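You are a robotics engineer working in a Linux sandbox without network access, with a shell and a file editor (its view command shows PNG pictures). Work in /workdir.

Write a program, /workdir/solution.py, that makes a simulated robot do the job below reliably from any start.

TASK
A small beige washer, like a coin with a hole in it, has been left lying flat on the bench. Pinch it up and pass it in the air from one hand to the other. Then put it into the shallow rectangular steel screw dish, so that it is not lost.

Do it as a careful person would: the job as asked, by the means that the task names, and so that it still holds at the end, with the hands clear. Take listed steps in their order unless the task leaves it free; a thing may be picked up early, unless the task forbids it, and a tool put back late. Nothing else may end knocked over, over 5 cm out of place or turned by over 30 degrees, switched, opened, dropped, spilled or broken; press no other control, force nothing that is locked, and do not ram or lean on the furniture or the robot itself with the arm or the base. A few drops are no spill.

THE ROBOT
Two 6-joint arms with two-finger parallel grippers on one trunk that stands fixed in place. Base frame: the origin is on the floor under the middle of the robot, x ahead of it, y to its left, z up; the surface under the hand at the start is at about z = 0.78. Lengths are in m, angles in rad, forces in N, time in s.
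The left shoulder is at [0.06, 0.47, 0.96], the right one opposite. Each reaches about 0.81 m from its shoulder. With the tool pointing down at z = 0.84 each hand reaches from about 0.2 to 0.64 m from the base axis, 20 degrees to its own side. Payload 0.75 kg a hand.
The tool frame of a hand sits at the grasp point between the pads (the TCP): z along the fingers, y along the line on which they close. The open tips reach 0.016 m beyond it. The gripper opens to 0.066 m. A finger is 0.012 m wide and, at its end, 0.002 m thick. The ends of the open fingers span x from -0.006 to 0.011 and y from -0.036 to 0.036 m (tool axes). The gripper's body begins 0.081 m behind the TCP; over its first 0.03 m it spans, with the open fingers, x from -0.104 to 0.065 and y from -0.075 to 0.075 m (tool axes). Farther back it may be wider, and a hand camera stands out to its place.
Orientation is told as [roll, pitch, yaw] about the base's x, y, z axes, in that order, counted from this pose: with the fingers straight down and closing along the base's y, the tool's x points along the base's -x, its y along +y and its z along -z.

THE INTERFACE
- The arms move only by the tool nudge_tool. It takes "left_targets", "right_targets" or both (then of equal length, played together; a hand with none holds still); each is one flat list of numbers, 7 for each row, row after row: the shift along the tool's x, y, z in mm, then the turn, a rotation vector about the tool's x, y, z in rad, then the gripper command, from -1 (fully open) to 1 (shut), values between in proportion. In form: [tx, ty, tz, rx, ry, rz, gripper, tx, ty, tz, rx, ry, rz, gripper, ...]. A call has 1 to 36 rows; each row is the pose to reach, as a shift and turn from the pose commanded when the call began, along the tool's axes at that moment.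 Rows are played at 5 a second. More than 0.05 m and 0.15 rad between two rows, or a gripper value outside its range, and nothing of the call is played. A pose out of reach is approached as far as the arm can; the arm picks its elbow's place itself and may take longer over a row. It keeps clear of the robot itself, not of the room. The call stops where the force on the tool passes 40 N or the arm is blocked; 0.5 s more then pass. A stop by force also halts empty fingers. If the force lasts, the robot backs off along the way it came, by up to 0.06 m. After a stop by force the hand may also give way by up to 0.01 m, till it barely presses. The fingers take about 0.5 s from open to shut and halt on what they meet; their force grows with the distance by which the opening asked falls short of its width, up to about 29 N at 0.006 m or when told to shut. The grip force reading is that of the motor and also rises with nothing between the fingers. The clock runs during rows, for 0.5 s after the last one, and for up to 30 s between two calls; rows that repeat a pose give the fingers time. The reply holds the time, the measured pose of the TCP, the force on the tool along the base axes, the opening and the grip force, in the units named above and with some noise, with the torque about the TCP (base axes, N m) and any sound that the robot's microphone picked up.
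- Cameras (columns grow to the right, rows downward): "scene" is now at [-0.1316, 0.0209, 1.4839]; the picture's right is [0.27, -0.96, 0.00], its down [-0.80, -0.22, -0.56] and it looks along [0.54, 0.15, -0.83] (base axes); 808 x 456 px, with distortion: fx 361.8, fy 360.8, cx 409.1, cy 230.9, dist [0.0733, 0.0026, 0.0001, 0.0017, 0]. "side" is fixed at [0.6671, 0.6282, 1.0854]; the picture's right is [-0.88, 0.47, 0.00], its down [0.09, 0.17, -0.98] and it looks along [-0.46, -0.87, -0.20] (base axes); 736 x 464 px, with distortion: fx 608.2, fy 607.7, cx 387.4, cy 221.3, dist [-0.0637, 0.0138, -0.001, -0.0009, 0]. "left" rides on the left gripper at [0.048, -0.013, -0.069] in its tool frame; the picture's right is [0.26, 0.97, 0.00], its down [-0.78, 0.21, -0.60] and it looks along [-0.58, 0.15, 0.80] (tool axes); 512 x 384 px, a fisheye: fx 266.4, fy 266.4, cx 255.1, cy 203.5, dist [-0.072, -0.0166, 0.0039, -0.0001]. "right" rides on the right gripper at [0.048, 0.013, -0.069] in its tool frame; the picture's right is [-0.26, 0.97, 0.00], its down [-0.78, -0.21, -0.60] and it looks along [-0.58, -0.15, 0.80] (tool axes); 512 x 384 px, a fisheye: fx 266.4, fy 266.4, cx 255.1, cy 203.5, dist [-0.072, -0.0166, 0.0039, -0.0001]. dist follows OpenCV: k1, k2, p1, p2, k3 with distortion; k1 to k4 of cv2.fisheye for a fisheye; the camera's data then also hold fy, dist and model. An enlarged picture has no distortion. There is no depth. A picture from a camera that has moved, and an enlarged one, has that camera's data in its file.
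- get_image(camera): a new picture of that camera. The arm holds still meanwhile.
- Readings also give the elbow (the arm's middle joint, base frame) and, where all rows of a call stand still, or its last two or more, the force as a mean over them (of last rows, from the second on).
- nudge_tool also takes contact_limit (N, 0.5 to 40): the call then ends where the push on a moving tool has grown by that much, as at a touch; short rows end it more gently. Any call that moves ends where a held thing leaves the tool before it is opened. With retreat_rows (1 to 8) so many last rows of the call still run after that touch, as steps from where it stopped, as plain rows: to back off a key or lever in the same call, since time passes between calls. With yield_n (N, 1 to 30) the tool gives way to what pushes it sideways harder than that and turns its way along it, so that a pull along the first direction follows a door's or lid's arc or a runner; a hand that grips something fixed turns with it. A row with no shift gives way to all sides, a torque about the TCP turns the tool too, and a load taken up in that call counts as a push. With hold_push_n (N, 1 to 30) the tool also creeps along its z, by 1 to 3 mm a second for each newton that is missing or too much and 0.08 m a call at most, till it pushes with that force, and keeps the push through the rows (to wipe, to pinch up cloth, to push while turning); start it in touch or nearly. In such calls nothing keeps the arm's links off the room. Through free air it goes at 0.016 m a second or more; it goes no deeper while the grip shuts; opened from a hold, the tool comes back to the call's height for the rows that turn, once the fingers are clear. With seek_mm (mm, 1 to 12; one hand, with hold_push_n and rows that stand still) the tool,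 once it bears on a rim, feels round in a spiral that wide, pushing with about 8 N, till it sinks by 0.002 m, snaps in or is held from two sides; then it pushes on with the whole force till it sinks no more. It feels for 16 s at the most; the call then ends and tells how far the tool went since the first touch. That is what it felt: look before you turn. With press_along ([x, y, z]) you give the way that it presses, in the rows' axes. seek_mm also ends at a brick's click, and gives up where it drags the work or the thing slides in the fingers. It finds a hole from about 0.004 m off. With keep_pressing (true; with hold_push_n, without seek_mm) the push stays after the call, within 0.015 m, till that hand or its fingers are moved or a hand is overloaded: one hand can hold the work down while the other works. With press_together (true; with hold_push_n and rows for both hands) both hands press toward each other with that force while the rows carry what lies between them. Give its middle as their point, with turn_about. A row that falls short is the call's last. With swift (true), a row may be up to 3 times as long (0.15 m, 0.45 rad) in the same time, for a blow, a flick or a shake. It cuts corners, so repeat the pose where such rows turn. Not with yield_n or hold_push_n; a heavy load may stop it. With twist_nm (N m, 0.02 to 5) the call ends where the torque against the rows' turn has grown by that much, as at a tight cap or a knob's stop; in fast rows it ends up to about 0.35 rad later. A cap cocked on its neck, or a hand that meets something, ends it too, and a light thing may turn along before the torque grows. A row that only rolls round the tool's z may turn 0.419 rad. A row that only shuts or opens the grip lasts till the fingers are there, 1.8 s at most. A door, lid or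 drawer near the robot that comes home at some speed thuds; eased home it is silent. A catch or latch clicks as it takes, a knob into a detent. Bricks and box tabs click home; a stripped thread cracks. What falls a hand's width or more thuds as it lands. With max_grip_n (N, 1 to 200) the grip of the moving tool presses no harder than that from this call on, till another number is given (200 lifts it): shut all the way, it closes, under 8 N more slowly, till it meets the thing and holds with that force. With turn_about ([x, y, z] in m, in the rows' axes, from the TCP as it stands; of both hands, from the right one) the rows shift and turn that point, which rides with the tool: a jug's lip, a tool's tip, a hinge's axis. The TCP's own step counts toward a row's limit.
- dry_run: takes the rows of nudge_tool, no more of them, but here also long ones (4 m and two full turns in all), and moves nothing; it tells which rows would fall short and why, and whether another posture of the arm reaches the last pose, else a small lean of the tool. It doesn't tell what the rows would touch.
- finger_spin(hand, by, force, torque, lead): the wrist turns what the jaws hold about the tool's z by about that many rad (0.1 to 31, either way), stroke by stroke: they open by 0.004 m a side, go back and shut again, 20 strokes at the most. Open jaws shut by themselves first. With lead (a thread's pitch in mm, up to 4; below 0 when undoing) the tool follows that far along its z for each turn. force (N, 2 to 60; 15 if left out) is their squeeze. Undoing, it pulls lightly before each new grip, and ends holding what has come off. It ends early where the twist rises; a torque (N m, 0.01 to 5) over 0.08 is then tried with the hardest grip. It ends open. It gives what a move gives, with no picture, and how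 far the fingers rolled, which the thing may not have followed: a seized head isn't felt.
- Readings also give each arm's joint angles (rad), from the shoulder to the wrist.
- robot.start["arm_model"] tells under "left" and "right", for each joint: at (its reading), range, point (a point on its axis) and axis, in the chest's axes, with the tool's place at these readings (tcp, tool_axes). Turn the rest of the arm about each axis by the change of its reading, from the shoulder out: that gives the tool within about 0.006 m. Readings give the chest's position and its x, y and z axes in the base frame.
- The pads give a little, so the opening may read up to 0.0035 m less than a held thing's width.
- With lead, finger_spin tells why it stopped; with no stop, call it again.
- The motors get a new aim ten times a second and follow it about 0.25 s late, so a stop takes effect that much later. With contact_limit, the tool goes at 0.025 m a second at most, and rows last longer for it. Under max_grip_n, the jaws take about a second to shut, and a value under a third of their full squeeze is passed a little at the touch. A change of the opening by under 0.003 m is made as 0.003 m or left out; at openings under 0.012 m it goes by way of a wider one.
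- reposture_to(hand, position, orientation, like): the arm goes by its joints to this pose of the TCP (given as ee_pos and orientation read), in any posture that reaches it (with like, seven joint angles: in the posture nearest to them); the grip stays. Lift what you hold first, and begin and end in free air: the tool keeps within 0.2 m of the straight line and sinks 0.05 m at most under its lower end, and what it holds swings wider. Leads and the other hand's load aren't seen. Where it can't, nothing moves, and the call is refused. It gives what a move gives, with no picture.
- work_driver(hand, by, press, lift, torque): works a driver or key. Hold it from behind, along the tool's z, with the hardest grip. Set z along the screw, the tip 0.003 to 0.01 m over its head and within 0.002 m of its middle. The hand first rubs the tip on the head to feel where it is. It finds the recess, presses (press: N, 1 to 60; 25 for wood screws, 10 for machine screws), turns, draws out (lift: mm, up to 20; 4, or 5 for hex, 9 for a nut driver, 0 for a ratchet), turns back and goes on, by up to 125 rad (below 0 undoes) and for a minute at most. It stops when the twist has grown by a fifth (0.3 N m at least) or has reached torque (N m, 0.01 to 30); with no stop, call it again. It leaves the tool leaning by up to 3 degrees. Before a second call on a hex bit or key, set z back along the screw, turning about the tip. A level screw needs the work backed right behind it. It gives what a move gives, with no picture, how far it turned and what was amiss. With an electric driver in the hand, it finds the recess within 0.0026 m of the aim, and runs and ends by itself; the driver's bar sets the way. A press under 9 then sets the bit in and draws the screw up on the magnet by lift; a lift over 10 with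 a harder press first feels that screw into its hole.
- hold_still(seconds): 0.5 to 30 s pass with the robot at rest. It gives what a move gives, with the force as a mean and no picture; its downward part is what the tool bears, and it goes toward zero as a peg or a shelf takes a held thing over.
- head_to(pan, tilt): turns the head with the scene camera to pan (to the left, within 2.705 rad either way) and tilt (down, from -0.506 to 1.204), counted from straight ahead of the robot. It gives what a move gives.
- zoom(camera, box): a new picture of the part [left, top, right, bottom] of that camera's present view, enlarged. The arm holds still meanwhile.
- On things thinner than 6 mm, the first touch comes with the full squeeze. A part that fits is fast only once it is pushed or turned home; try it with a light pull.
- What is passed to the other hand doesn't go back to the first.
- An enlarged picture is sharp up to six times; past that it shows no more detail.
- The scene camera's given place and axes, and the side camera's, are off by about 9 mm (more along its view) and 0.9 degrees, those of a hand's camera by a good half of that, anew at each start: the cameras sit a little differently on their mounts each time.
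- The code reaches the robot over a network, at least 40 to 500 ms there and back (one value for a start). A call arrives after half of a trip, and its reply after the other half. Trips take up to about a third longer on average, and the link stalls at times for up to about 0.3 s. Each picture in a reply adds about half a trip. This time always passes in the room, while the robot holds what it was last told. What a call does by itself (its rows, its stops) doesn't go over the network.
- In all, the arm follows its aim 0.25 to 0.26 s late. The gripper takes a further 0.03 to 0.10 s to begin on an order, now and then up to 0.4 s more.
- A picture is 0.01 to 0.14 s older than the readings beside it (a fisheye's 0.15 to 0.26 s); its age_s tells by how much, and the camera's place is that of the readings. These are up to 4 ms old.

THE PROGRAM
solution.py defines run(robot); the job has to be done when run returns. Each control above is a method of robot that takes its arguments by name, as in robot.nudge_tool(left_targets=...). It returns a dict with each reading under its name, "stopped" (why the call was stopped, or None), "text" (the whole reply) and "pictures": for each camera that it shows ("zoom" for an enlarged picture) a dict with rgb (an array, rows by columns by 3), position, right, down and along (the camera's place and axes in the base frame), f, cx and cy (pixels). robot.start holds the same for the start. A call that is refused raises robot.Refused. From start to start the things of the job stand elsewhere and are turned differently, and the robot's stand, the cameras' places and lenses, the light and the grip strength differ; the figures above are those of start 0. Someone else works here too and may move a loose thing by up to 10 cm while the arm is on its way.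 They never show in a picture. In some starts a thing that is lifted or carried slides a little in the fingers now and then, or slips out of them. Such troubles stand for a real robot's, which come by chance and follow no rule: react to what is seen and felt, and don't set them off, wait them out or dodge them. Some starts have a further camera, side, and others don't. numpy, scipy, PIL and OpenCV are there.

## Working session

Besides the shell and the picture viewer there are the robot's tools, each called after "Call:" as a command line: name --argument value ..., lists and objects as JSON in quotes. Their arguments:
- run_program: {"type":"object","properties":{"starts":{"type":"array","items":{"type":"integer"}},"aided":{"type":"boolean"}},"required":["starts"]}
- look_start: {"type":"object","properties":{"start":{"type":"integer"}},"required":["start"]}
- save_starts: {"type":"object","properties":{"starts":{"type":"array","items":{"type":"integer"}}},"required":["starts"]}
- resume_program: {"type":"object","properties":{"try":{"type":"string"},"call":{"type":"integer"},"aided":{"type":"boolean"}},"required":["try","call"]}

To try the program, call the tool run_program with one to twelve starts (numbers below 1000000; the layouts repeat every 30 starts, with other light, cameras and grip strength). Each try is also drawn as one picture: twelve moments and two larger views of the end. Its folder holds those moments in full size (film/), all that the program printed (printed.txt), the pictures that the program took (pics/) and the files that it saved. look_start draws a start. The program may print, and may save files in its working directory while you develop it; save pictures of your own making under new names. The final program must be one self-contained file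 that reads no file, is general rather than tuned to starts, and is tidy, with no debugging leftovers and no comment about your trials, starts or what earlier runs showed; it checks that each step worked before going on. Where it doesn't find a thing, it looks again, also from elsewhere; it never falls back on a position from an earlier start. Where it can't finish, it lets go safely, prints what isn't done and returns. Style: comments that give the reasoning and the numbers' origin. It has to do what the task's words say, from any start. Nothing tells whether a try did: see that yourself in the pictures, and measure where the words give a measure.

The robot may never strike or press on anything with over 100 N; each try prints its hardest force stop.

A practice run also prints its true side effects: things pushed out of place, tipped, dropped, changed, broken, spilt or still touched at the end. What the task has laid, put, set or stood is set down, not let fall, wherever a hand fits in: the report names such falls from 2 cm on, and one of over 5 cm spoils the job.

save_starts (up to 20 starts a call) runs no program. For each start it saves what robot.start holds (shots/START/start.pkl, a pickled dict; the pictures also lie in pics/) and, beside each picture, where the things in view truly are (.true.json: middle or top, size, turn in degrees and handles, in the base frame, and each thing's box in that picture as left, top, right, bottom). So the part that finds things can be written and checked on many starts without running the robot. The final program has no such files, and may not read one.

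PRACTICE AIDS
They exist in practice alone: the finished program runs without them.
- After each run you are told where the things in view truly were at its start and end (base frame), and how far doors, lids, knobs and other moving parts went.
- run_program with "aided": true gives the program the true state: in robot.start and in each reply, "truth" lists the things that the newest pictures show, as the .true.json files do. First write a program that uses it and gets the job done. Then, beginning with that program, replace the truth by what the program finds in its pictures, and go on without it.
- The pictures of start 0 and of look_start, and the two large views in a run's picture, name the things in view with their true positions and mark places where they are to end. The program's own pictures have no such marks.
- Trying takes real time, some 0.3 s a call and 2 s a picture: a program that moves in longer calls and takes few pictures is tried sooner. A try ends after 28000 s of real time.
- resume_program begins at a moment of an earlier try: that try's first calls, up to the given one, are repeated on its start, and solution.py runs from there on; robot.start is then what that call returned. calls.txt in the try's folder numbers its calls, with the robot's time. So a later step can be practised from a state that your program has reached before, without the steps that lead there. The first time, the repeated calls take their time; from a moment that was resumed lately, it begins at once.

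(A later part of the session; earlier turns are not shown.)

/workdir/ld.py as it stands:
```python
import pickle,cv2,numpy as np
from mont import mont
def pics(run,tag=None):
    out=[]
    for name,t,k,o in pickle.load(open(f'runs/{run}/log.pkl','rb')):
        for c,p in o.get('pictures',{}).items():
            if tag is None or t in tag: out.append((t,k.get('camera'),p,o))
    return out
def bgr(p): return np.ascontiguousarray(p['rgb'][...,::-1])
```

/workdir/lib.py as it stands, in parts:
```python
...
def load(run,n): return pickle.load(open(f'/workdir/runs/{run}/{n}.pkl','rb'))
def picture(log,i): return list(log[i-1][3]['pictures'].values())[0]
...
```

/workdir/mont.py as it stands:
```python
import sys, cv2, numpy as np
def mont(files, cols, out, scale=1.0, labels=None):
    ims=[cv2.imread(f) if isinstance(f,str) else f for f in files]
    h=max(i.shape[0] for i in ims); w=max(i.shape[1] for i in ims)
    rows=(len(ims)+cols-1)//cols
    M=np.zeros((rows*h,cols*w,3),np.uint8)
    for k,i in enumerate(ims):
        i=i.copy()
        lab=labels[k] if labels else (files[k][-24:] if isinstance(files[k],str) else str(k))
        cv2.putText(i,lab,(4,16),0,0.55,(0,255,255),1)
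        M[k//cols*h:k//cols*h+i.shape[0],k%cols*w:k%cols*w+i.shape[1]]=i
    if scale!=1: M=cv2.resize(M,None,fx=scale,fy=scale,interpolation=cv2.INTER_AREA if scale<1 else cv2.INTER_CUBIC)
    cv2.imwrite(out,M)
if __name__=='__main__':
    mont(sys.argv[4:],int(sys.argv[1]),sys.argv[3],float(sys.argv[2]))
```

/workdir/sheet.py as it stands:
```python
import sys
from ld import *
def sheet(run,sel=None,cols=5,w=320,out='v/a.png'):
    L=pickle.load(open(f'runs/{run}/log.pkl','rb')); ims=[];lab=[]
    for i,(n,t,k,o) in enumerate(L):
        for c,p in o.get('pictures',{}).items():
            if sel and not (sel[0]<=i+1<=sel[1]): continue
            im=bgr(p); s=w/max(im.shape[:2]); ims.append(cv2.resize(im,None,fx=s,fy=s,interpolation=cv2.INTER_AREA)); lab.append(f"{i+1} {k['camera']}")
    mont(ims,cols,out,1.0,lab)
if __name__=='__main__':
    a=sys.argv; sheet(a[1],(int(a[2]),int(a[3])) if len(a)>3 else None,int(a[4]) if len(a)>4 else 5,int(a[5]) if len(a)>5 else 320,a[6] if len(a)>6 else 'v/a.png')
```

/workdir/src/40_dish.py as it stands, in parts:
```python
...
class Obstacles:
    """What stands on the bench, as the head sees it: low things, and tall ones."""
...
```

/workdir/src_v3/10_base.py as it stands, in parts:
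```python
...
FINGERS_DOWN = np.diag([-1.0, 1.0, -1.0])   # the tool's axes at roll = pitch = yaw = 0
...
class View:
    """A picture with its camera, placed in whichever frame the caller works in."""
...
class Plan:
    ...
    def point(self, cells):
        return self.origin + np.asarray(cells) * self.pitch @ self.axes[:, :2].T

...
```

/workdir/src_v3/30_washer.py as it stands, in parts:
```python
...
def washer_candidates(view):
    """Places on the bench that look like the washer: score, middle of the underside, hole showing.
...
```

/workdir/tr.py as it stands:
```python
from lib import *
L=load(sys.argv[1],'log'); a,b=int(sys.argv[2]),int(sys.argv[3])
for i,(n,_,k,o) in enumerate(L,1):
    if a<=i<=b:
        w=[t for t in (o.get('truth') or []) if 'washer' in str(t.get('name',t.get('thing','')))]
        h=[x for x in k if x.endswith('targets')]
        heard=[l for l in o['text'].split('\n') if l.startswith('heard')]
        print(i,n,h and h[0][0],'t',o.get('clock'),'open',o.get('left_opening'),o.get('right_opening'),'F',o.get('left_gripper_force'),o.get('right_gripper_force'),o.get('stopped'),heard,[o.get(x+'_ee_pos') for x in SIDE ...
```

Call:
run_program --starts '[18,20,21,22,24,26,0,29]' --aided true

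```text
start 18: the program ran to its end; ended at 621 s after 241 calls; force stops 0; side effects: floor washer on the floor; picture: runs/016_start18/film.png
truly, at the start (base frame, m): washer middle [0.46, 0.079, 0.781], turned 90.0 degrees; screw dish top [0.49, -0.05, 0.783], turned -90.0 degrees; battery middle [0.3, -0.112, 0.787], turned 5.0 degrees; battery middle [0.3, -0.038, 0.787], turned -10.0 degrees; black test lead middle [0.349, 0.139, 0.789]; scorched fuse middle [0.321, -0.18, 0.783], turned -60.0 degrees; fan rotor middle [0.397, -0.31, 0.885], turned to -0.0 degrees (shut 0.0, open 360.0); red test lead middle [0.317, 0.269, 0.793]; fume fan switch middle [0.359, -0.265, 0.802], turned to -12.0 degrees (shut -12.0, open 12.0); black meter plug middle [0.338, 0.308, 0.812], turned -84.0 degrees; red meter plug middle [0.351, 0.309, 0.812], turned -84.0 degrees; fume fan middle [0.4, -0.31, 0.867], turned -90.0 degrees; multimeter dial middle [0.381, 0.338, 0.81], turned to 0.0 degrees (shut 0.0, open 324.0); screw dish middle [0.49, -0.05, 0.787], turned -90.0 degrees; fork terminal middle [0.46, 0.242, 0.785], turned -90.0 degrees; multimeter middle [0.386, 0.339, 0.794], turned -84.0 degrees
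truly, at the end (base frame, m): washer middle [2.738, 2.044, 0.001], turned -14.0 degrees; screw dish top [0.49, -0.05, 0.783], turned -90.0 degrees; fan rotor middle [0.397, -0.31, 0.885], turned to -0.0 degrees (shut 0.0, open 360.0); black meter plug middle [0.338, 0.308, 0.812], turned -84.0 degrees; fume fan middle [0.4, -0.31, 0.867], turned -90.0 degrees; red meter plug middle [0.351, 0.309, 0.812], turned -84.0 degrees; red test lead middle [0.317, 0.269, 0.793]; fume fan switch middle [0.359, -0.265, 0.802], turned to -12.0 degrees (shut -12.0, open 12.0); multimeter dial middle [0.381, 0.338, 0.81], turned to 0.0 degrees (shut 0.0, open 324.0); fume fan plug middle [0.44, -0.453, 0.88], turned 180.0 degrees; red test probe middle [0.391, 0.385, 0.81], turned -91.0 degrees; plastic chip middle [0.317, 0.386, 0.781], turned -90.0 degrees; multimeter middle [0.386, 0.339, 0.794], turned -84.0 degrees; scorched fuse middle [0.321, -0.18, 0.783], turned -60.0 degrees; black test lead middle [0.349, 0.139, 0.789]; battery middle [0.3, -0.112, 0.787], turned 5.0 degrees
truly, parts that move: fan rotor turns from 0 (shut) to 360 (open) degrees: -0 at the start, -0 to -0 on the way, -0 at the end; fume fan switch turns from -12 (shut) to 12 (open) degrees: -12 at the start, -12 to -12 on the way, -12 at the end; multimeter dial turns from 0 (shut) to 324 (open) degrees: 0 at the start, 0 to 0 on the way, 0 at the end; lighter lever slides from 0 (shut) to 3 (open) mm: -0 at the start, -0 to -0 on the way, -0 at the end; bench power supply switch turns from -12 (shut) to 12 (open) degrees: -12 at the start, -12 to -12 on the way, -12 at the end; voltage dial turns from 0 (shut) to 270 (open) degrees: 0 at the start, 0 to 0 on the way, 0 at the end; temperature dial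 turns from 0 (shut) to 270 (open) degrees: 0 at the start, 0 to 0 on the way, 0 at the end; soldering station switch turns from -12 (shut) to 12 (open) degrees: -12 at the start, -12 to -12 on the way, -12 at the end
scenario ('droptaker',)
Setback: the left arm didn't finish its move (stopped in row 10 (left hand): the held thing left the tool; the commanded pose is now the measured one).
Setback: practice: dropped.
Setback: the washer is no longer where it was.
Setback: the washer is no longer where it was.
Setback: the washer is no longer where it was.
Setback: the washer is no longer where it was.
Setback: the washer is no longer where it was.
Setback: the washer is no longer where it was.
Setback: the washer is no longer where it was.
Setback: the washer is no longer where it was.
Not done: the washer was passed, but isn't known to lie in the dish.

start 20: the program ran to its end; ended at 153 s after 71 calls; force stops 0; side effects: none; picture: runs/016_start20/film.png
truly, at the start (base frame, m): washer middle [0.412, 0.038, 0.781], turned -53.0 degrees; screw dish top [0.49, 0.0, 0.783], turned -90.0 degrees; fan rotor middle [0.397, -0.26, 0.885], turned to -0.0 degrees (shut 0.0, open 360.0); fume fan middle [0.4, -0.26, 0.867], turned -90.0 degrees; fume fan switch middle [0.359, -0.215, 0.802], turned to -12.0 degrees (shut -12.0, open 12.0); scorched fuse middle [0.321, -0.13, 0.783], turned -60.0 degrees; battery middle [0.3, -0.062, 0.787], turned 5.0 degrees; black test lead middle [0.349, 0.189, 0.789]; battery middle [0.3, 0.012, 0.787], turned -10.0 degrees; red test lead middle [0.317, 0.319, 0.793]; black meter plug middle [0.338, 0.358, 0.812], turned -84.0 degrees; red meter plug middle [0.351, 0.359, 0.812], turned -84.0 degrees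; fume fan plug middle [0.44, -0.403, 0.88], turned -180.0 degrees; screw dish middle [0.49, 0.0, 0.787], turned -90.0 degrees; fork terminal middle [0.46, 0.292, 0.785], turned -90.0 degrees; bench power supply switch middle [0.564, -0.224, 0.814], turned to -12.0 degrees (shut -12.0, open 12.0)
truly, at the end (base frame, m): washer middle [0.494, 0.003, 0.785], turned -31.0 degrees; screw dish top [0.49, 0.0, 0.783], turned -90.0 degrees; fan rotor middle [0.397, -0.26, 0.885], turned to -0.0 degrees (shut 0.0, open 360.0); black meter plug middle [0.338, 0.358, 0.812], turned -84.0 degrees; red meter plug middle [0.351, 0.359, 0.812], turned -84.0 degrees; fume fan middle [0.4, -0.26, 0.867], turned -90.0 degrees; fume fan plug middle [0.44, -0.403, 0.88], turned -180.0 degrees; red test lead middle [0.317, 0.319, 0.793]; multimeter dial middle [0.381, 0.388, 0.81], turned to 0.0 degrees (shut 0.0, open 324.0); fume fan switch middle [0.359, -0.215, 0.802], turned to -12.0 degrees (shut -12.0, open 12.0); red test probe middle [0.391, 0.435, 0.81], turned -91.0 degrees; multimeter middle [0.386, 0.389, 0.794], turned -84.0 degrees; black test lead middle [0.349, 0.189, 0.789]; fume fan cord middle [0.429, -0.37, 0.802]; scorched fuse middle [0.321, -0.13, 0.783], turned -60.0 degrees; fork terminal middle [0.46, 0.292, 0.785], turned -90.0 degrees
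truly, parts that move: fan rotor turns from 0 (shut) to 360 (open) degrees: -0 at the start, -0 to -0 on the way, -0 at the end; fume fan switch turns from -12 (shut) to 12 (open) degrees: -12 at the start, -12 to -12 on the way, -12 at the end; bench power supply switch turns from -12 (shut) to 12 (open) degrees: -12 at the start, -12 to -12 on the way, -12 at the end; multimeter dial turns from 0 (shut) to 324 (open) degrees: 0 at the start, 0 to 0 on the way, 0 at the end; soldering station switch turns from -12 (shut) to 12 (open) degrees: -12 at the start, -12 to -12 on the way, -12 at the end
scenario ('bench', [-0.09, 0, 0])
Setback: the right arm can't reach where it has to go.
Done: the washer was passed from hand to hand and lies in the dish.

start 21: the program ran to its end; ended at 540 s after 217 calls; force stops 0; side effects: none; picture: runs/016_start21/film.png
truly, at the start (base frame, m): washer middle [0.382, 0.078, 0.781], turned 97.0 degrees; screw dish top [0.49, 0.0, 0.783], turned -90.0 degrees; fan rotor middle [0.397, -0.26, 0.885], turned to -0.0 degrees (shut 0.0, open 360.0); scorched fuse middle [0.321, -0.13, 0.783], turned -60.0 degrees; battery middle [0.3, -0.062, 0.787], turned 5.0 degrees; fume fan switch middle [0.359, -0.215, 0.802], turned to -12.0 degrees (shut -12.0, open 12.0); fume fan middle [0.4, -0.26, 0.867], turned -90.0 degrees; battery middle [0.3, 0.012, 0.787], turned -10.0 degrees; screw dish middle [0.49, 0.0, 0.787], turned -90.0 degrees; black meter plug middle [0.338, 0.358, 0.812], turned -84.0 degrees; red meter plug middle [0.351, 0.359, 0.812], turned -84.0 degrees; black test lead middle [0.349, 0.189, 0.789]; bench power supply switch middle [0.564, -0.224, 0.814], turned to -12.0 degrees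 (shut -12.0, open 12.0); red test lead middle [0.317, 0.319, 0.793]; multimeter dial middle [0.381, 0.388, 0.81], turned to 0.0 degrees (shut 0.0, open 324.0); voltage dial middle [0.556, -0.278, 0.813], turned to 0.0 degrees (shut 0.0, open 270.0)
truly, at the end (base frame, m): washer middle [0.505, 0.052, 0.789], turned -10.0 degrees; screw dish top [0.49, 0.0, 0.783], turned -90.0 degrees; fan rotor middle [0.397, -0.26, 0.885], turned to -0.0 degrees (shut 0.0, open 360.0); fume fan middle [0.4, -0.26, 0.867], turned -90.0 degrees; fume fan plug middle [0.44, -0.403, 0.88], turned 180.0 degrees; black meter plug middle [0.338, 0.358, 0.812], turned -84.0 degrees; red meter plug middle [0.351, 0.359, 0.812], turned -84.0 degrees; red test lead middle [0.317, 0.319, 0.793]; fume fan switch middle [0.359, -0.215, 0.802], turned to -12.0 degrees (shut -12.0, open 12.0); multimeter dial middle [0.381, 0.388, 0.81], turned to 0.0 degrees (shut 0.0, open 324.0); red test probe middle [0.391, 0.435, 0.81], turned -91.0 degrees; multimeter middle [0.386, 0.389, 0.794], turned -84.0 degrees; black test lead middle [0.349, 0.189, 0.789]; plastic chip middle [0.317, 0.436, 0.781], turned -90.0 degrees; fume fan cord middle [0.429, -0.37, 0.802]; scorched fuse middle [0.321, -0.13, 0.783], turned -60.0 degrees
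truly, parts that move: fan rotor turns from 0 (shut) to 360 (open) degrees: -0 at the start, -0 to -0 on the way, -0 at the end; fume fan switch turns from -12 (shut) to 12 (open) degrees: -12 at the start, -12 to -12 on the way, -12 at the end; bench power supply switch turns from -12 (shut) to 12 (open) degrees: -12 at the start, -12 to -12 on the way, -12 at the end; multimeter dial turns from 0 (shut) to 324 (open) degrees: 0 at the start, 0 to 0 on the way, 0 at the end; voltage dial turns from 0 (shut) to 270 (open) degrees: 0 at the start, 0 to 0 on the way, 0 at the end; lighter lever slides from 0 (shut) to 3 (open) mm: -0 at the start, -0 to -0 on the way, -0 at the end; temperature dial turns from 0 (shut) to 270 (open) degrees: 0 at the start, 0 to 0 on the way, 0 at the end; soldering station switch turns from -12 (shut) to 12 (open) degrees: -12 at the start, -12 to -12 on the way, -12 at the end
scenario ('dropgiver',)
Setback: practice: dropped.
Setback: the washer is no longer where it was.
Setback: the washer is no longer where it was.
Setback: the washer is no longer where it was.
Setback: the washer is no longer where it was.
Setback: the washer is no longer where it was.
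Setback: the washer is no longer where it was.
Setback: the washer is no longer where it was.
Setback: the washer is no longer where it was.
Setback: the washer is no longer where it was.
Not done: the washer wasn't passed from hand to hand.

start 22: the program ran to its end; ended at 569 s after 211 calls; force stops 0; side effects: none; picture: runs/016_start22/film.png
truly, at the start (base frame, m): washer middle [0.37, 0.05, 0.781], turned -24.0 degrees; screw dish top [0.49, 0.0, 0.783], turned -90.0 degrees; fan rotor middle [0.397, -0.26, 0.885], turned to -0.0 degrees (shut 0.0, open 360.0); battery middle [0.3, -0.062, 0.787], turned 5.0 degrees; scorched fuse middle [0.321, -0.13, 0.783], turned -60.0 degrees; fume fan switch middle [0.359, -0.215, 0.802], turned to -12.0 degrees (shut -12.0, open 12.0); fume fan middle [0.4, -0.26, 0.867], turned -90.0 degrees; battery middle [0.3, 0.012, 0.787], turned -10.0 degrees; black test lead middle [0.349, 0.189, 0.789]; screw dish middle [0.49, 0.0, 0.787], turned -90.0 degrees; red test lead middle [0.317, 0.319, 0.793]; black meter plug middle [0.338, 0.358, 0.812], turned -84.0 degrees; red meter plug middle [0.351, 0.359, 0.812], turned -84.0 degrees; bench power supply switch middle [0.564, -0.224, 0.814], turned to -12.0 degrees (shut -12.0, open 12.0); fume fan plug middle [0.44, -0.403, 0.88], turned -180.0 degrees; voltage dial middle [0.556, -0.278, 0.813], turned to 0.0 degrees (shut 0.0, open 270.0)
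truly, at the end (base frame, m): washer middle [0.396, 0.164, 0.789], turned -179.0 degrees; screw dish top [0.49, 0.0, 0.783], turned -90.0 degrees; fan rotor middle [0.397, -0.26, 0.885], turned to -0.0 degrees (shut 0.0, open 360.0); fume fan plug middle [0.44, -0.403, 0.88], turned -180.0 degrees; black meter plug middle [0.338, 0.358, 0.812], turned -84.0 degrees; fume fan middle [0.4, -0.26, 0.867], turned -90.0 degrees; red meter plug middle [0.351, 0.359, 0.812], turned -84.0 degrees; red test lead middle [0.317, 0.319, 0.793]; fume fan switch middle [0.359, -0.215, 0.802], turned to -12.0 degrees (shut -12.0, open 12.0); multimeter dial middle [0.381, 0.388, 0.81], turned to 0.0 degrees (shut 0.0, open 324.0); black test lead middle [0.349, 0.189, 0.789]; red test probe middle [0.391, 0.436, 0.81], turned -91.0 degrees; multimeter middle [0.386, 0.389, 0.794], turned -84.0 degrees; fume fan cord middle [0.429, -0.37, 0.802]; scorched fuse middle [0.321, -0.13, 0.783], turned -60.0 degrees; fork terminal middle [0.46, 0.292, 0.785], turned -90.0 degrees
truly, parts that move: fan rotor turns from 0 (shut) to 360 (open) degrees: -0 at the start, -0 to -0 on the way, -0 at the end; fume fan switch turns from -12 (shut) to 12 (open) degrees: -12 at the start, -12 to -12 on the way, -12 at the end; bench power supply switch turns from -12 (shut) to 12 (open) degrees: -12 at the start, -12 to -12 on the way, -12 at the end; voltage dial turns from 0 (shut) to 270 (open) degrees: 0 at the start, 0 to 0 on the way, 0 at the end; multimeter dial turns from 0 (shut) to 324 (open) degrees: 0 at the start, 0 to 0 on the way, 0 at the end; lighter lever slides from 0 (shut) to 3 (open) mm: -0 at the start, -0 to -0 on the way, -0 at the end; temperature dial turns from 0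 (shut) to 270 (open) degrees: 0 at the start, 0 to 0 on the way, 0 at the end; soldering station switch turns from -12 (shut) to 12 (open) degrees: -12 at the start, -12 to -12 on the way, -12 at the end
Setback: the washer is no longer where it was.
scenario ('dropgiver',)
Setback: practice: dropped.
Setback: the washer is no longer where it was.
Setback: there is no clear way for the right arm.
Setback: the washer is no longer where it was.
Setback: the washer is no longer where it was.
Setback: the washer is no longer where it was.
Setback: the washer is no longer where it was.
Setback: the washer is no longer where it was.
Setback: the washer is no longer where it was.
Not done: the washer wasn't passed from hand to hand.

start 24: the program ran to its end; ended at 520 s after 214 calls; force stops 0; side effects: none; picture: runs/016_start24/film.png
truly, at the start (base frame, m): washer middle [0.383, 0.023, 0.781], turned 86.0 degrees; screw dish top [0.49, 0.0, 0.783], turned -90.0 degrees; fan rotor middle [0.397, -0.26, 0.885], turned to -0.0 degrees (shut 0.0, open 360.0); scorched fuse middle [0.321, -0.13, 0.783], turned -60.0 degrees; fume fan switch middle [0.359, -0.215, 0.802], turned to -12.0 degrees (shut -12.0, open 12.0); fume fan middle [0.4, -0.26, 0.867], turned -90.0 degrees; battery middle [0.3, -0.062, 0.787], turned 5.0 degrees; black test lead middle [0.349, 0.189, 0.789]; battery middle [0.3, 0.012, 0.787], turned -10.0 degrees; screw dish middle [0.49, 0.0, 0.787], turned -90.0 degrees; red test lead middle [0.317, 0.319, 0.793]; black meter plug middle [0.338, 0.358, 0.812], turned -84.0 degrees; bench power supply switch middle [0.564, -0.224, 0.814], turned to -12.0 degrees (shut -12.0, open 12.0); red meter plug middle [0.351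, 0.359, 0.812], turned -84.0 degrees; fume fan plug middle [0.44, -0.403, 0.88], turned -180.0 degrees; black test probe middle [0.511, 0.26, 0.785], turned -148.0 degrees
truly, at the end (base frame, m): washer middle [0.5, 0.036, 0.785], turned 151.0 degrees; screw dish top [0.482, 0.016, 0.783], turned -73.0 degrees; fan rotor middle [0.397, -0.26, 0.885], turned to -0.0 degrees (shut 0.0, open 360.0); black meter plug middle [0.338, 0.358, 0.812], turned -84.0 degrees; fume fan plug middle [0.44, -0.403, 0.88], turned -180.0 degrees; fume fan middle [0.4, -0.26, 0.867], turned -90.0 degrees; red meter plug middle [0.351, 0.359, 0.812], turned -84.0 degrees; red test lead middle [0.317, 0.319, 0.793]; fume fan switch middle [0.359, -0.215, 0.802], turned to -12.0 degrees (shut -12.0, open 12.0); multimeter dial middle [0.381, 0.388, 0.81], turned to 0.0 degrees (shut 0.0, open 324.0); black test lead middle [0.349, 0.189, 0.789]; red test probe middle [0.391, 0.435, 0.81], turned -91.0 degrees; multimeter middle [0.386, 0.389, 0.794], turned -84.0 degrees; fume fan cord middle [0.429, -0.37, 0.802]; scorched fuse middle [0.321, -0.13, 0.783], turned -60.0 degrees; fork terminal middle [0.46, 0.292, 0.785], turned -90.0 degrees
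truly, parts that move: fan rotor turns from 0 (shut) to 360 (open) degrees: -0 at the start, -0 to -0 on the way, -0 at the end; fume fan switch turns from -12 (shut) to 12 (open) degrees: -12 at the start, -12 to -12 on the way, -12 at the end; bench power supply switch turns from -12 (shut) to 12 (open) degrees: -12 at the start, -12 to -12 on the way, -12 at the end; voltage dial turns from 0 (shut) to 270 (open) degrees: 0 at the start, 0 to 0 on the way, 0 at the end; multimeter dial turns from 0 (shut) to 324 (open) degrees: 0 at the start, 0 to 0 on the way, 0 at the end; soldering station switch turns from -12 (shut) to 12 (open) degrees: -12 at the start, -12 to -12 on the way, -12 at the end; temperature dial turns from 0 (shut) to 270 (open) degrees: 0 at the start, 0 to 0 on the way, 0 at the end
scenario ('dishfirst', [0.018, 0.02, 0])
Setback: practice: laid.
Setback: the taking hand doesn't see the washer.
Setback: the taking hand doesn't see the washer.
Setback: the taking hand doesn't see the washer.
Setback: the taking hand doesn't see the washer.
Setback: the taking hand doesn't see the washer.
Setback: the taking hand doesn't see the washer.
Setback: the taking hand doesn't see the washer.
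Setback: the taking hand doesn't see the washer.
Setback: the taking hand doesn't see the washer.
Not done: the washer wasn't passed from hand to hand.

start 26: the program ran to its end; ended at 588 s after 188 calls; force stops 0; side effects: none; picture: runs/016_start26/film.png
truly, at the start (base frame, m): washer middle [0.365, 0.063, 0.781], turned 44.0 degrees; screw dish top [0.44, 0.0, 0.783], turned -90.0 degrees; fan rotor middle [0.347, -0.26, 0.885], turned to -0.0 degrees (shut 0.0, open 360.0); black test lead middle [0.299, 0.189, 0.789]; fume fan middle [0.35, -0.26, 0.867], turned -90.0 degrees; fume fan switch middle [0.309, -0.215, 0.802], turned to -12.0 degrees (shut -12.0, open 12.0); scorched fuse middle [0.271, -0.13, 0.783], turned -60.0 degrees; battery middle [0.25, -0.062, 0.787], turned 5.0 degrees; red test lead middle [0.267, 0.319, 0.793]; battery middle [0.25, 0.012, 0.787], turned -10.0 degrees; black meter plug middle [0.288, 0.358, 0.812], turned -84.0 degrees; red meter plug middle [0.301, 0.359, 0.812], turned -84.0 degrees; fork terminal middle [0.41, 0.292, 0.785], turned -90.0 degrees; black test probe middle [0.461, 0.26, 0.785], turned -148.0 degrees; multimeter dial middle [0.331, 0.388, 0.81], turned to 0.0 degrees (shut 0.0, open 324.0); screw dish middle [0.44, 0.0, 0.787], turned -90.0 degrees
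truly, at the end (base frame, m): washer middle [0.465, 0.017, 0.79], turned 90.0 degrees; screw dish top [0.441, 0.0, 0.783], turned -90.0 degrees; fan rotor middle [0.347, -0.26, 0.885], turned to -0.0 degrees (shut 0.0, open 360.0); fume fan plug middle [0.39, -0.403, 0.88], turned 180.0 degrees; fume fan middle [0.35, -0.26, 0.867], turned -90.0 degrees; black meter plug middle [0.288, 0.358, 0.812], turned -84.0 degrees; red meter plug middle [0.301, 0.359, 0.812], turned -84.0 degrees; red test lead middle [0.267, 0.319, 0.793]; multimeter dial middle [0.331, 0.388, 0.81], turned to 0.0 degrees (shut 0.0, open 324.0); fume fan switch middle [0.309, -0.215, 0.802], turned to -12.0 degrees (shut -12.0, open 12.0); red test probe middle [0.341, 0.435, 0.81], turned -91.0 degrees; multimeter middle [0.336, 0.389, 0.794], turned -84.0 degrees; black test lead middle [0.299, 0.189, 0.789]; fume fan cord middle [0.379, -0.37, 0.802]; fork terminal middle [0.41, 0.292, 0.785], turned -90.0 degrees; scorched fuse middle [0.271, -0.13, 0.783], turned -60.0 degrees
truly, parts that move: fan rotor turns from 0 (shut) to 360 (open) degrees: -0 at the start, -0 to -0 on the way, -0 at the end; fume fan switch turns from -12 (shut) to 12 (open) degrees: -12 at the start, -12 to -12 on the way, -12 at the end; multimeter dial turns from 0 (shut) to 324 (open) degrees: 0 at the start, 0 to 0 on the way, 0 at the end; bench power supply switch turns from -12 (shut) to 12 (open) degrees: -12 at the start, -12 to -12 on the way, -12 at the end; voltage dial turns from 0 (shut) to 270 (open) degrees: 0 at the start, 0 to 0 on the way, 0 at the end; soldering station switch turns from -12 (shut) to 12 (open) degrees: -12 at the start, -12 to -12 on the way, -12 at the end; temperature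 dial turns from 0 (shut) to 270 (open) degrees: 0 at the start, 0 to 0 on the way, 0 at the end; lighter lever slides from 0 (shut) to 3 (open) mm: -0 at the start, -0 to -0 on the way, -0 at the end
scenario ('dishfirst', [0.018, 0.02, 0])
Setback: practice: laid.
Setback: the washer doesn't lie flat.
Setback: the washer doesn't lie flat.
Setback: the washer doesn't lie flat.
Setback: the washer doesn't lie flat.
Setback: the washer is no longer where it was.
Setback: the washer is no longer where it was.
Setback: the washer doesn't lie flat.
Setback: the washer doesn't lie flat.
Setback: the washer is no longer where it was.
Not done: the washer wasn't passed from hand to hand.

start 0: the program ran to its end; ended at 130 s after 75 calls; force stops 0; side effects: none; picture: runs/016_start0/film.png
truly, at the start (base frame, m): washer middle [0.36, 0.011, 0.781], turned 112.0 degrees; screw dish top [0.49, 0.0, 0.783], turned -90.0 degrees; fan rotor middle [0.397, -0.26, 0.885], turned to -0.0 degrees (shut 0.0, open 360.0); scorched fuse middle [0.321, -0.13, 0.783], turned -60.0 degrees; battery middle [0.3, -0.062, 0.787], turned 5.0 degrees; fume fan switch middle [0.359, -0.215, 0.802], turned to -12.0 degrees (shut -12.0, open 12.0); fume fan middle [0.4, -0.26, 0.867], turned -90.0 degrees; battery middle [0.3, 0.012, 0.787], turned -10.0 degrees; black test lead middle [0.349, 0.189, 0.789]; screw dish middle [0.49, 0.0, 0.787], turned -90.0 degrees; red test lead middle [0.317, 0.319, 0.793]; bench power supply switch middle [0.564, -0.224, 0.814], turned to -12.0 degrees (shut -12.0, open 12.0); black meter plug middle [0.338, 0.358, 0.812], turned -84.0 degrees; red meter plug middle [0.351, 0.359, 0.812], turned -84.0 degrees; fume fan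 plug middle [0.44, -0.403, 0.88], turned 180.0 degrees; voltage dial middle [0.556, -0.278, 0.813], turned to 0.0 degrees (shut 0.0, open 270.0)
truly, at the end (base frame, m): washer middle [0.489, 0.009, 0.785], turned 179.0 degrees; screw dish top [0.49, 0.0, 0.783], turned -90.0 degrees; fan rotor middle [0.397, -0.26, 0.885], turned to -0.0 degrees (shut 0.0, open 360.0); fume fan plug middle [0.44, -0.403, 0.88], turned 180.0 degrees; fume fan middle [0.4, -0.26, 0.867], turned -90.0 degrees; black meter plug middle [0.338, 0.358, 0.812], turned -84.0 degrees; red meter plug middle [0.351, 0.359, 0.812], turned -84.0 degrees; red test lead middle [0.317, 0.319, 0.793]; fume fan switch middle [0.359, -0.215, 0.802], turned to -12.0 degrees (shut -12.0, open 12.0); multimeter dial middle [0.381, 0.388, 0.81], turned to 0.0 degrees (shut 0.0, open 324.0); red test probe middle [0.391, 0.435, 0.81], turned -91.0 degrees; black test lead middle [0.349, 0.189, 0.789]; multimeter middle [0.386, 0.389, 0.794], turned -84.0 degrees; fume fan cord middle [0.429, -0.37, 0.802]; scorched fuse middle [0.321, -0.13, 0.783], turned -60.0 degrees; fork terminal middle [0.46, 0.292, 0.785], turned -90.0 degrees
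truly, parts that move: fan rotor turns from 0 (shut) to 360 (open) degrees: -0 at the start, -0 to -0 on the way, -0 at the end; fume fan switch turns from -12 (shut) to 12 (open) degrees: -12 at the start, -12 to -12 on the way, -12 at the end; bench power supply switch turns from -12 (shut) to 12 (open) degrees: -12 at the start, -12 to -12 on the way, -12 at the end; voltage dial turns from 0 (shut) to 270 (open) degrees: 0 at the start, 0 to 0 on the way, 0 at the end; multimeter dial turns from 0 (shut) to 324 (open) degrees: 0 at the start, 0 to 0 on the way, 0 at the end; soldering station switch turns from -12 (shut) to 12 (open) degrees: -12 at the start, -12 to -12 on the way, -12 at the end
scenario ('bench', [-0.09, 0, 0])
Setback: the right arm can't reach where it has to go.
Done: the washer was passed from hand to hand and lies in the dish.

start 29: the program ran to its end; ended at 401 s after 154 calls; force stops 0; side effects: dish was pushed out of place; dish was dropped, not set down; floor washer was dropped, not set down; picture: runs/016_start29/film.png
truly, at the start (base frame, m): washer middle [0.407, -0.094, 0.781], turned 12.0 degrees; screw dish top [0.49, 0.0, 0.783], turned -90.0 degrees; fan rotor middle [0.397, -0.26, 0.885], turned to -0.0 degrees (shut 0.0, open 360.0); fume fan middle [0.4, -0.26, 0.867], turned -90.0 degrees; black test lead middle [0.349, 0.189, 0.789]; fume fan switch middle [0.359, -0.215, 0.802], turned to -12.0 degrees (shut -12.0, open 12.0); battery middle [0.3, 0.012, 0.787], turned -10.0 degrees; fume fan plug middle [0.44, -0.403, 0.88], turned 180.0 degrees; scorched fuse middle [0.321, -0.13, 0.783], turned -60.0 degrees; battery middle [0.3, -0.062, 0.787], turned 5.0 degrees; screw dish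 middle [0.49, 0.0, 0.787], turned -90.0 degrees; fume fan cord middle [0.429, -0.37, 0.802]; bench power supply switch middle [0.564, -0.224, 0.814], turned to -12.0 degrees (shut -12.0, open 12.0); red test lead middle [0.317, 0.319, 0.793]; voltage dial middle [0.556, -0.278, 0.813], turned to 0.0 degrees (shut 0.0, open 270.0); black test probe middle [0.511, 0.26, 0.785], turned -148.0 degrees
truly, at the end (base frame, m): washer middle [0.367, 0.095, 0.784], turned -68.0 degrees; screw dish top [0.297, 0.101, 0.785], turned 153.0 degrees; fan rotor middle [0.397, -0.26, 0.885], turned to -0.0 degrees (shut 0.0, open 360.0); black meter plug middle [0.338, 0.358, 0.812], turned -84.0 degrees; fume fan middle [0.4, -0.26, 0.867], turned -90.0 degrees; red meter plug middle [0.351, 0.359, 0.812], turned -84.0 degrees; fume fan plug middle [0.44, -0.403, 0.88], turned 180.0 degrees; red test lead middle [0.317, 0.319, 0.793]; fume fan switch middle [0.359, -0.215, 0.802], turned to -12.0 degrees (shut -12.0, open 12.0); multimeter dial middle [0.381, 0.388, 0.81], turned to 0.0 degrees (shut 0.0, open 324.0); red test probe middle [0.391, 0.435, 0.81], turned -91.0 degrees; multimeter middle [0.386, 0.389, 0.794], turned -84.0 degrees; black test lead middle [0.349, 0.189, 0.789]; fume fan cord middle [0.429, -0.37, 0.802]; scorched fuse middle [0.321, -0.13, 0.783], turned -60.0 degrees; screw dish middle [0.297, 0.101, 0.789], turned 153.0 degrees
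truly, parts that move: fan rotor turns from 0 (shut) to 360 (open) degrees: -0 at the start, -0 to -0 on the way, -0 at the end; fume fan switch turns from -12 (shut) to 12 (open) degrees: -12 at the start, -12 to -12 on the way, -12 at the end; bench power supply switch turns from -12 (shut) to 12 (open) degrees: -12 at the start, -12 to -12 on the way, -12 at the end; voltage dial turns from 0 (shut) to 270 (open) degrees: 0 at the start, 0 to 0 on the way, 0 at the end; multimeter dial turns from 0 (shut) to 324 (open) degrees: 0 at the start, 0 to 0 on the way, 0 at the end; soldering station switch turns from -12 (shut) to 12 (open) degrees: -12 at the start, -12 to -12 on the way, -12 at the end; temperature dial turns from 0 (shut) to 270 (open) degrees: 0 at the start, 0 to 0 on the way, 0 at the end; lighter lever slides from 0 (shut) to 3 (open) mm: -0 at the start, -0 to -0 on the way, -0 at the end
scenario ('dishfirst', [0.018, 0.02, 0])
Setback: practice: laid.
Setback: the taking hand doesn't see the washer.
Setback: the taking hand doesn't see the washer.
Setback: the washer isn't in the left hand.
Setback: the washer doesn't lie flat.
Setback: the washer doesn't lie flat.
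Setback: the washer doesn't lie flat.
Setback: the washer doesn't lie flat.
Setback: the washer doesn't lie flat.
Setback: the washer doesn't lie flat.
Not done: the washer wasn't passed from hand to hand.
```

```bash
cd /workdir && for s in 24 29 26; do ./brief.sh 016_start$s | cut -c1-620; done; python3 tr.py 016_start24 42 66 | awk '{print $1,$2,$3,$7,$8,$(NF-2),$(NF-1),$NF}' | tr '\n' ';' | cut -c1-1500; python3 sheet.py 016_start24 40 80 5 300
```

```text
== runs/016_start24
5:S1.68/0.58 0.78 29:L[-2.2 -0.0 0.9] -10 37:L[-0.7 -0.3 0.8] -10 D0.77 54:SETBACK practice: laid 58:S1.48/0.59 0.74 69:L[ 0.3 -0.0 0.6] -35 89:SETBACK the taking hand doesn't see the washer 103:SETBACK the taking hand doesn't see the washer 117:SETBACK the taking hand doesn't see the washer 131:SETBACK the taking hand doesn't see the washer 145:SETBACK the taking hand doesn't see the washer 159:SETBACK the taking hand doesn't see the washer 173:SETBACK the taking hand doesn't see the washer 187:SETBACK the taking hand doesn't see the washer 201:SETBACK the taking hand doesn't see the washer
== runs/016_start29
5:S1.58/0.59 0.81 25:L[-0.4 -0.4 1.1] 0 D0.78 43:SETBACK practice: laid 47:S1.21/0.58 0.79 60:L[-0.1 -1.6 0.8] -35 66:SLID[ 1.8, -1.6, -1.0] 79:SETBACK the taking hand doesn't see the washer 82:SLID[ 1.9 , -0.0, -1.1] 93:SETBACK the taking hand doesn't see the washer 95:SETBACK the washer isn't in the left hand 99:S1.13/0.58 0.62 102:SETBACK the washer doesn't lie flat 106:S0.90/0.57 0.61 109:SETBACK the washer doesn't lie flat 113:S0.76/0.58 0.63 116:SETBACK the washer doesn't lie flat 120:S0.66/0.57 0.60 122:S0.80/0.66 0.60 125:SETBACK the washer doesn't lie flat 129:S0.59/0.56 0.62 131:S0.72/0.65 0.62 133:S0.7
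== runs/016_start26
5:S1.55/0.52 0.72 27:L[-2.4 -0.0 0.8] -5 33:L[-1.6 -0.1 0.7] -5 D0.84 50:SETBACK practice: laid 54:S0.76/0.51 0.70 57:SETBACK the washer doesn't lie flat 61:S0.66/0.51 0.70 63:S1.28/0.68 0.82 66:SETBACK the washer doesn't lie flat 70:S0.67/0.47 0.70 72:S1.02/0.76 0.83 76:SETBACK the washer doesn't lie flat 80:S0.70/0.50 0.70 82:S0.93/0.71 0.83 86:SETBACK the washer doesn't lie flat 90:S0.67/0.48 0.70 92:S0.74/0.67 0.79 94:S0.74/0.67 0.79 96:S0.74/0.67 0.79 99:S0.79/0.74 0.86 103:SETBACK the washer is no longer where it was 107:S0.74/0.50 0.71 109:S0.74/0.74 0.83 111:S0.74/0.74 0.83 113:S0.74/0.74 0.83 116:S0.74/0
42 nudge_tool l 0.0163 0.0311 [[[0.391, 0.01, 0.834]]];43 zoom [] None None [[[0.391, 0.01, 0.835]]];44 nudge_tool l 0.0163 0.0311 [[[0.447, -0.013, 0.892]]];45 get_image [] None None [[[0.447, -0.013, 0.892]]];46 nudge_tool l 0.0163 0.0311 [[[0.52, 0.012, 0.823]]];47 nudge_tool l 0.0163 0.0311 [[[0.52, 0.012, 0.815]]];48 nudge_tool l 0.0163 0.0311 [[[0.519, 0.013, 0.807]]];49 nudge_tool l 0.0163 0.0311 [[[0.518, 0.014, 0.799]]];50 nudge_tool l 0.0163 0.0311 [[[0.518, 0.015, 0.795]]];51 nudge_tool l 0.0163 0.0311 [[[0.518, 0.014, 0.795]]];52 nudge_tool l 0.0163 0.0311 [[[0.519, 0.013, 0.794]]];53 nudge_tool l 0.0242 0.0311 [[[0.516, 0.015, 0.785]]];54 nudge_tool l 0.0244 0.0311 [[[0.517, 0.015, 0.785]]];55 nudge_tool l 0.0244 0.0311 [[[0.517, 0.015, 0.785]]];56 head_to [] 0.0244 0.0311 [[[0.517, 0.015, 0.785]]];57 get_image [] None None [[[0.517, 0.015, 0.785]]];58 zoom [] None None [[[0.517, 0.015, 0.785]]];59 nudge_tool l 0.0313 0.0311 [[[0.517, 0.015, 0.785]]];60 nudge_tool l 0.0313 0.0311 [[[0.517, 0.015, 0.785]]];61 zoom [] None None [[[0.517, 0.015, 0.785]]];62 nudge_tool l 0.0313 0.0311 [[[0.517, 0.015, 0.785]]];63 zoom [] None None [[[0.517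, 0.015, 0.785]]];64 nudge_tool l 0.0313 0.0311 [[[0.517, 0.015, 0.785]]];65 zoom [] None None [[[0.517, 0.015, 0.785]]];66 nudge_tool l 0.0313 0.0311 [[[0.517, 0.015, 0.785]]];
```

View /workdir/v/a.png

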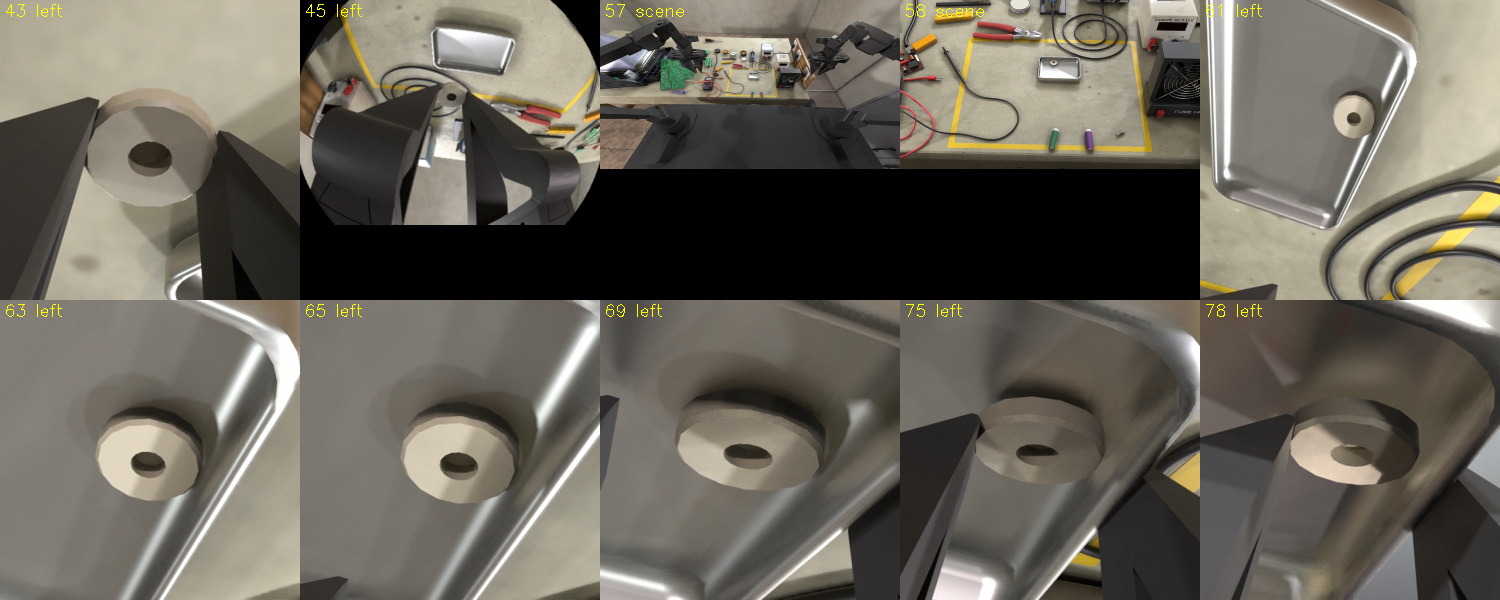

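```bash
cd /workdir && grep -h "lifted" runs/016_start{24,29}/dbg.txt; grep -h "lifted\|taken" runs/01[45]*/dbg.txt | awk '{print $3}' | sort | uniq -c | tr '\n' ' '; echo; ./brief.sh 016_start18 | cut -c1-400; python3 - <<'E'
from lib import *
for run in ('015_start5','016_start18'):
    L=load(run,'log')
    for i,(n,_,k,o) in enumerate(L):
        if o.get('stopped'):
            h=[x for x in k if x.endswith('targets')][0][:-8]
            R=Rotation.from_euler('xyz',o[h+'_orientation']).as_matrix()@FINGERS_DOWN
            w=lambda o:[list(t.values())[1] for t in o['truth'] if 'washer' in str(list(t.values())[0])]
            print(run,i+1,'rows',len(k[h+'_targets'])//7,'clock',[L[j][3].get('clock') for j in range(i-4,i+1)],'tilt',np.degrees(np.arccos(-R[2,2])),o[h+'_ee_pos'],w(L[i-1][3]),w(o),w(L[i+3][3]))
E
```

```text
[42] lifted 0.0163
[74] lifted 0.0191
[30] lifted 0.0162
[65] lifted 0.0196
      1 0       1 0.0162       7 0.0163      11 0.0164       4 0.0165       2 0.0166       2 0.0167 
== runs/016_start18
5:S1.40/0.49 0.76 27:L[-1.8 -0.5 0.7] -10 35:STOP stopped in row 10 (left hand): the held thing left the tool; the  35:SETBACK the left arm didn't finish its move (stopped in row 10 (left h 36:retake left True [-0.2 47.7 -0.4 -2.9 2.8 2. ] 37:retake right True [ 1.3 25.2 -0.1 -0.5 1.7 -1. ] 41:S1.38/0.54 0.76 50:L[-0.4 -0.1 0.8] 0 70:M[ 3.8 -1.2 -0.0] 72:M[ 0.4 -0.3 -0.5] 82:SETBACK practice: drop
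015_start5 36 rows 34 clock [56.6, 59.0, None, 65.8, 69.4] tilt 28.87790397743348 [0.3699, -0.0194, 0.8983] [[0.486, -0.095, 0.895]] [[0.382, -0.019, 0.781]] [[0.382, -0.019, 0.781]]
016_start18 35 rows 30 clock [53.1, 55.5, None, 62.1, 65.6] tilt 30.633318052374015 [0.3598, 0.0917, 0.8767] [[0.478, 0.062, 0.897]] [[0.377, 0.099, 0.781]] [[0.377, 0.099, 0.781]]
```

```bash
cd /workdir && python3 - <<'E'
from lib import *
R=[]
for d in sorted(glob.glob('runs/01[1-6]*')):
    run=os.path.basename(d)
    if not os.path.exists(d+'/cases.pkl'): continue
    c=[n for n,k,a in load(run,'cases') if k=='survey'][:1]
    for n in c:
        v=View(picture(load(run,'log'),n)); w=washer_candidates(v)[0][1]; O=Obstacles(v); m=O.masks[0]
        P=O.plan.point(np.moveaxis(np.indices(m.shape)[::-1],0,-1)); r=np.linalg.norm((P-w)[...,:2],axis=-1)
        R.append(np.histogram(r[m]*1e3,[0,5,9,10,11,12,13,14,18])[0])
print(np.array(R).T)
E
```

```text
[[3 1 1 0 0 2 3 0 2 0 4 0 2 2 4 2 1 2 2 2 2 1 3 2 3]
 [0 0 0 0 0 3 2 0 0 0 0 3 0 0 1 0 0 0 0 0 0 0 0 0 0]
 [0 0 0 0 0 0 0 0 0 0 0 0 0 0 0 0 0 0 0 0 0 0 0 0 0]
 [0 0 0 0 0 0 0 0 0 0 0 0 0 0 0 0 0 0 0 0 0 0 0 0 0]
 [0 0 0 0 0 0 0 0 0 0 0 0 0 0 0 0 0 0 0 0 0 0 0 0 0]
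 [0 0 0 0 0 0 0 0 0 0 0 0 0 0 0 0 0 0 0 0 0 0 0 0 0]
 [0 0 0 0 0 0 0 0 0 0 0 0 0 0 0 0 0 0 0 0 0 0 0 0 0]
 [0 0 0 0 0 0 0 0 2 0 0 0 0 0 0 0 0 0 0 0 5 0 0 0 0]]
```

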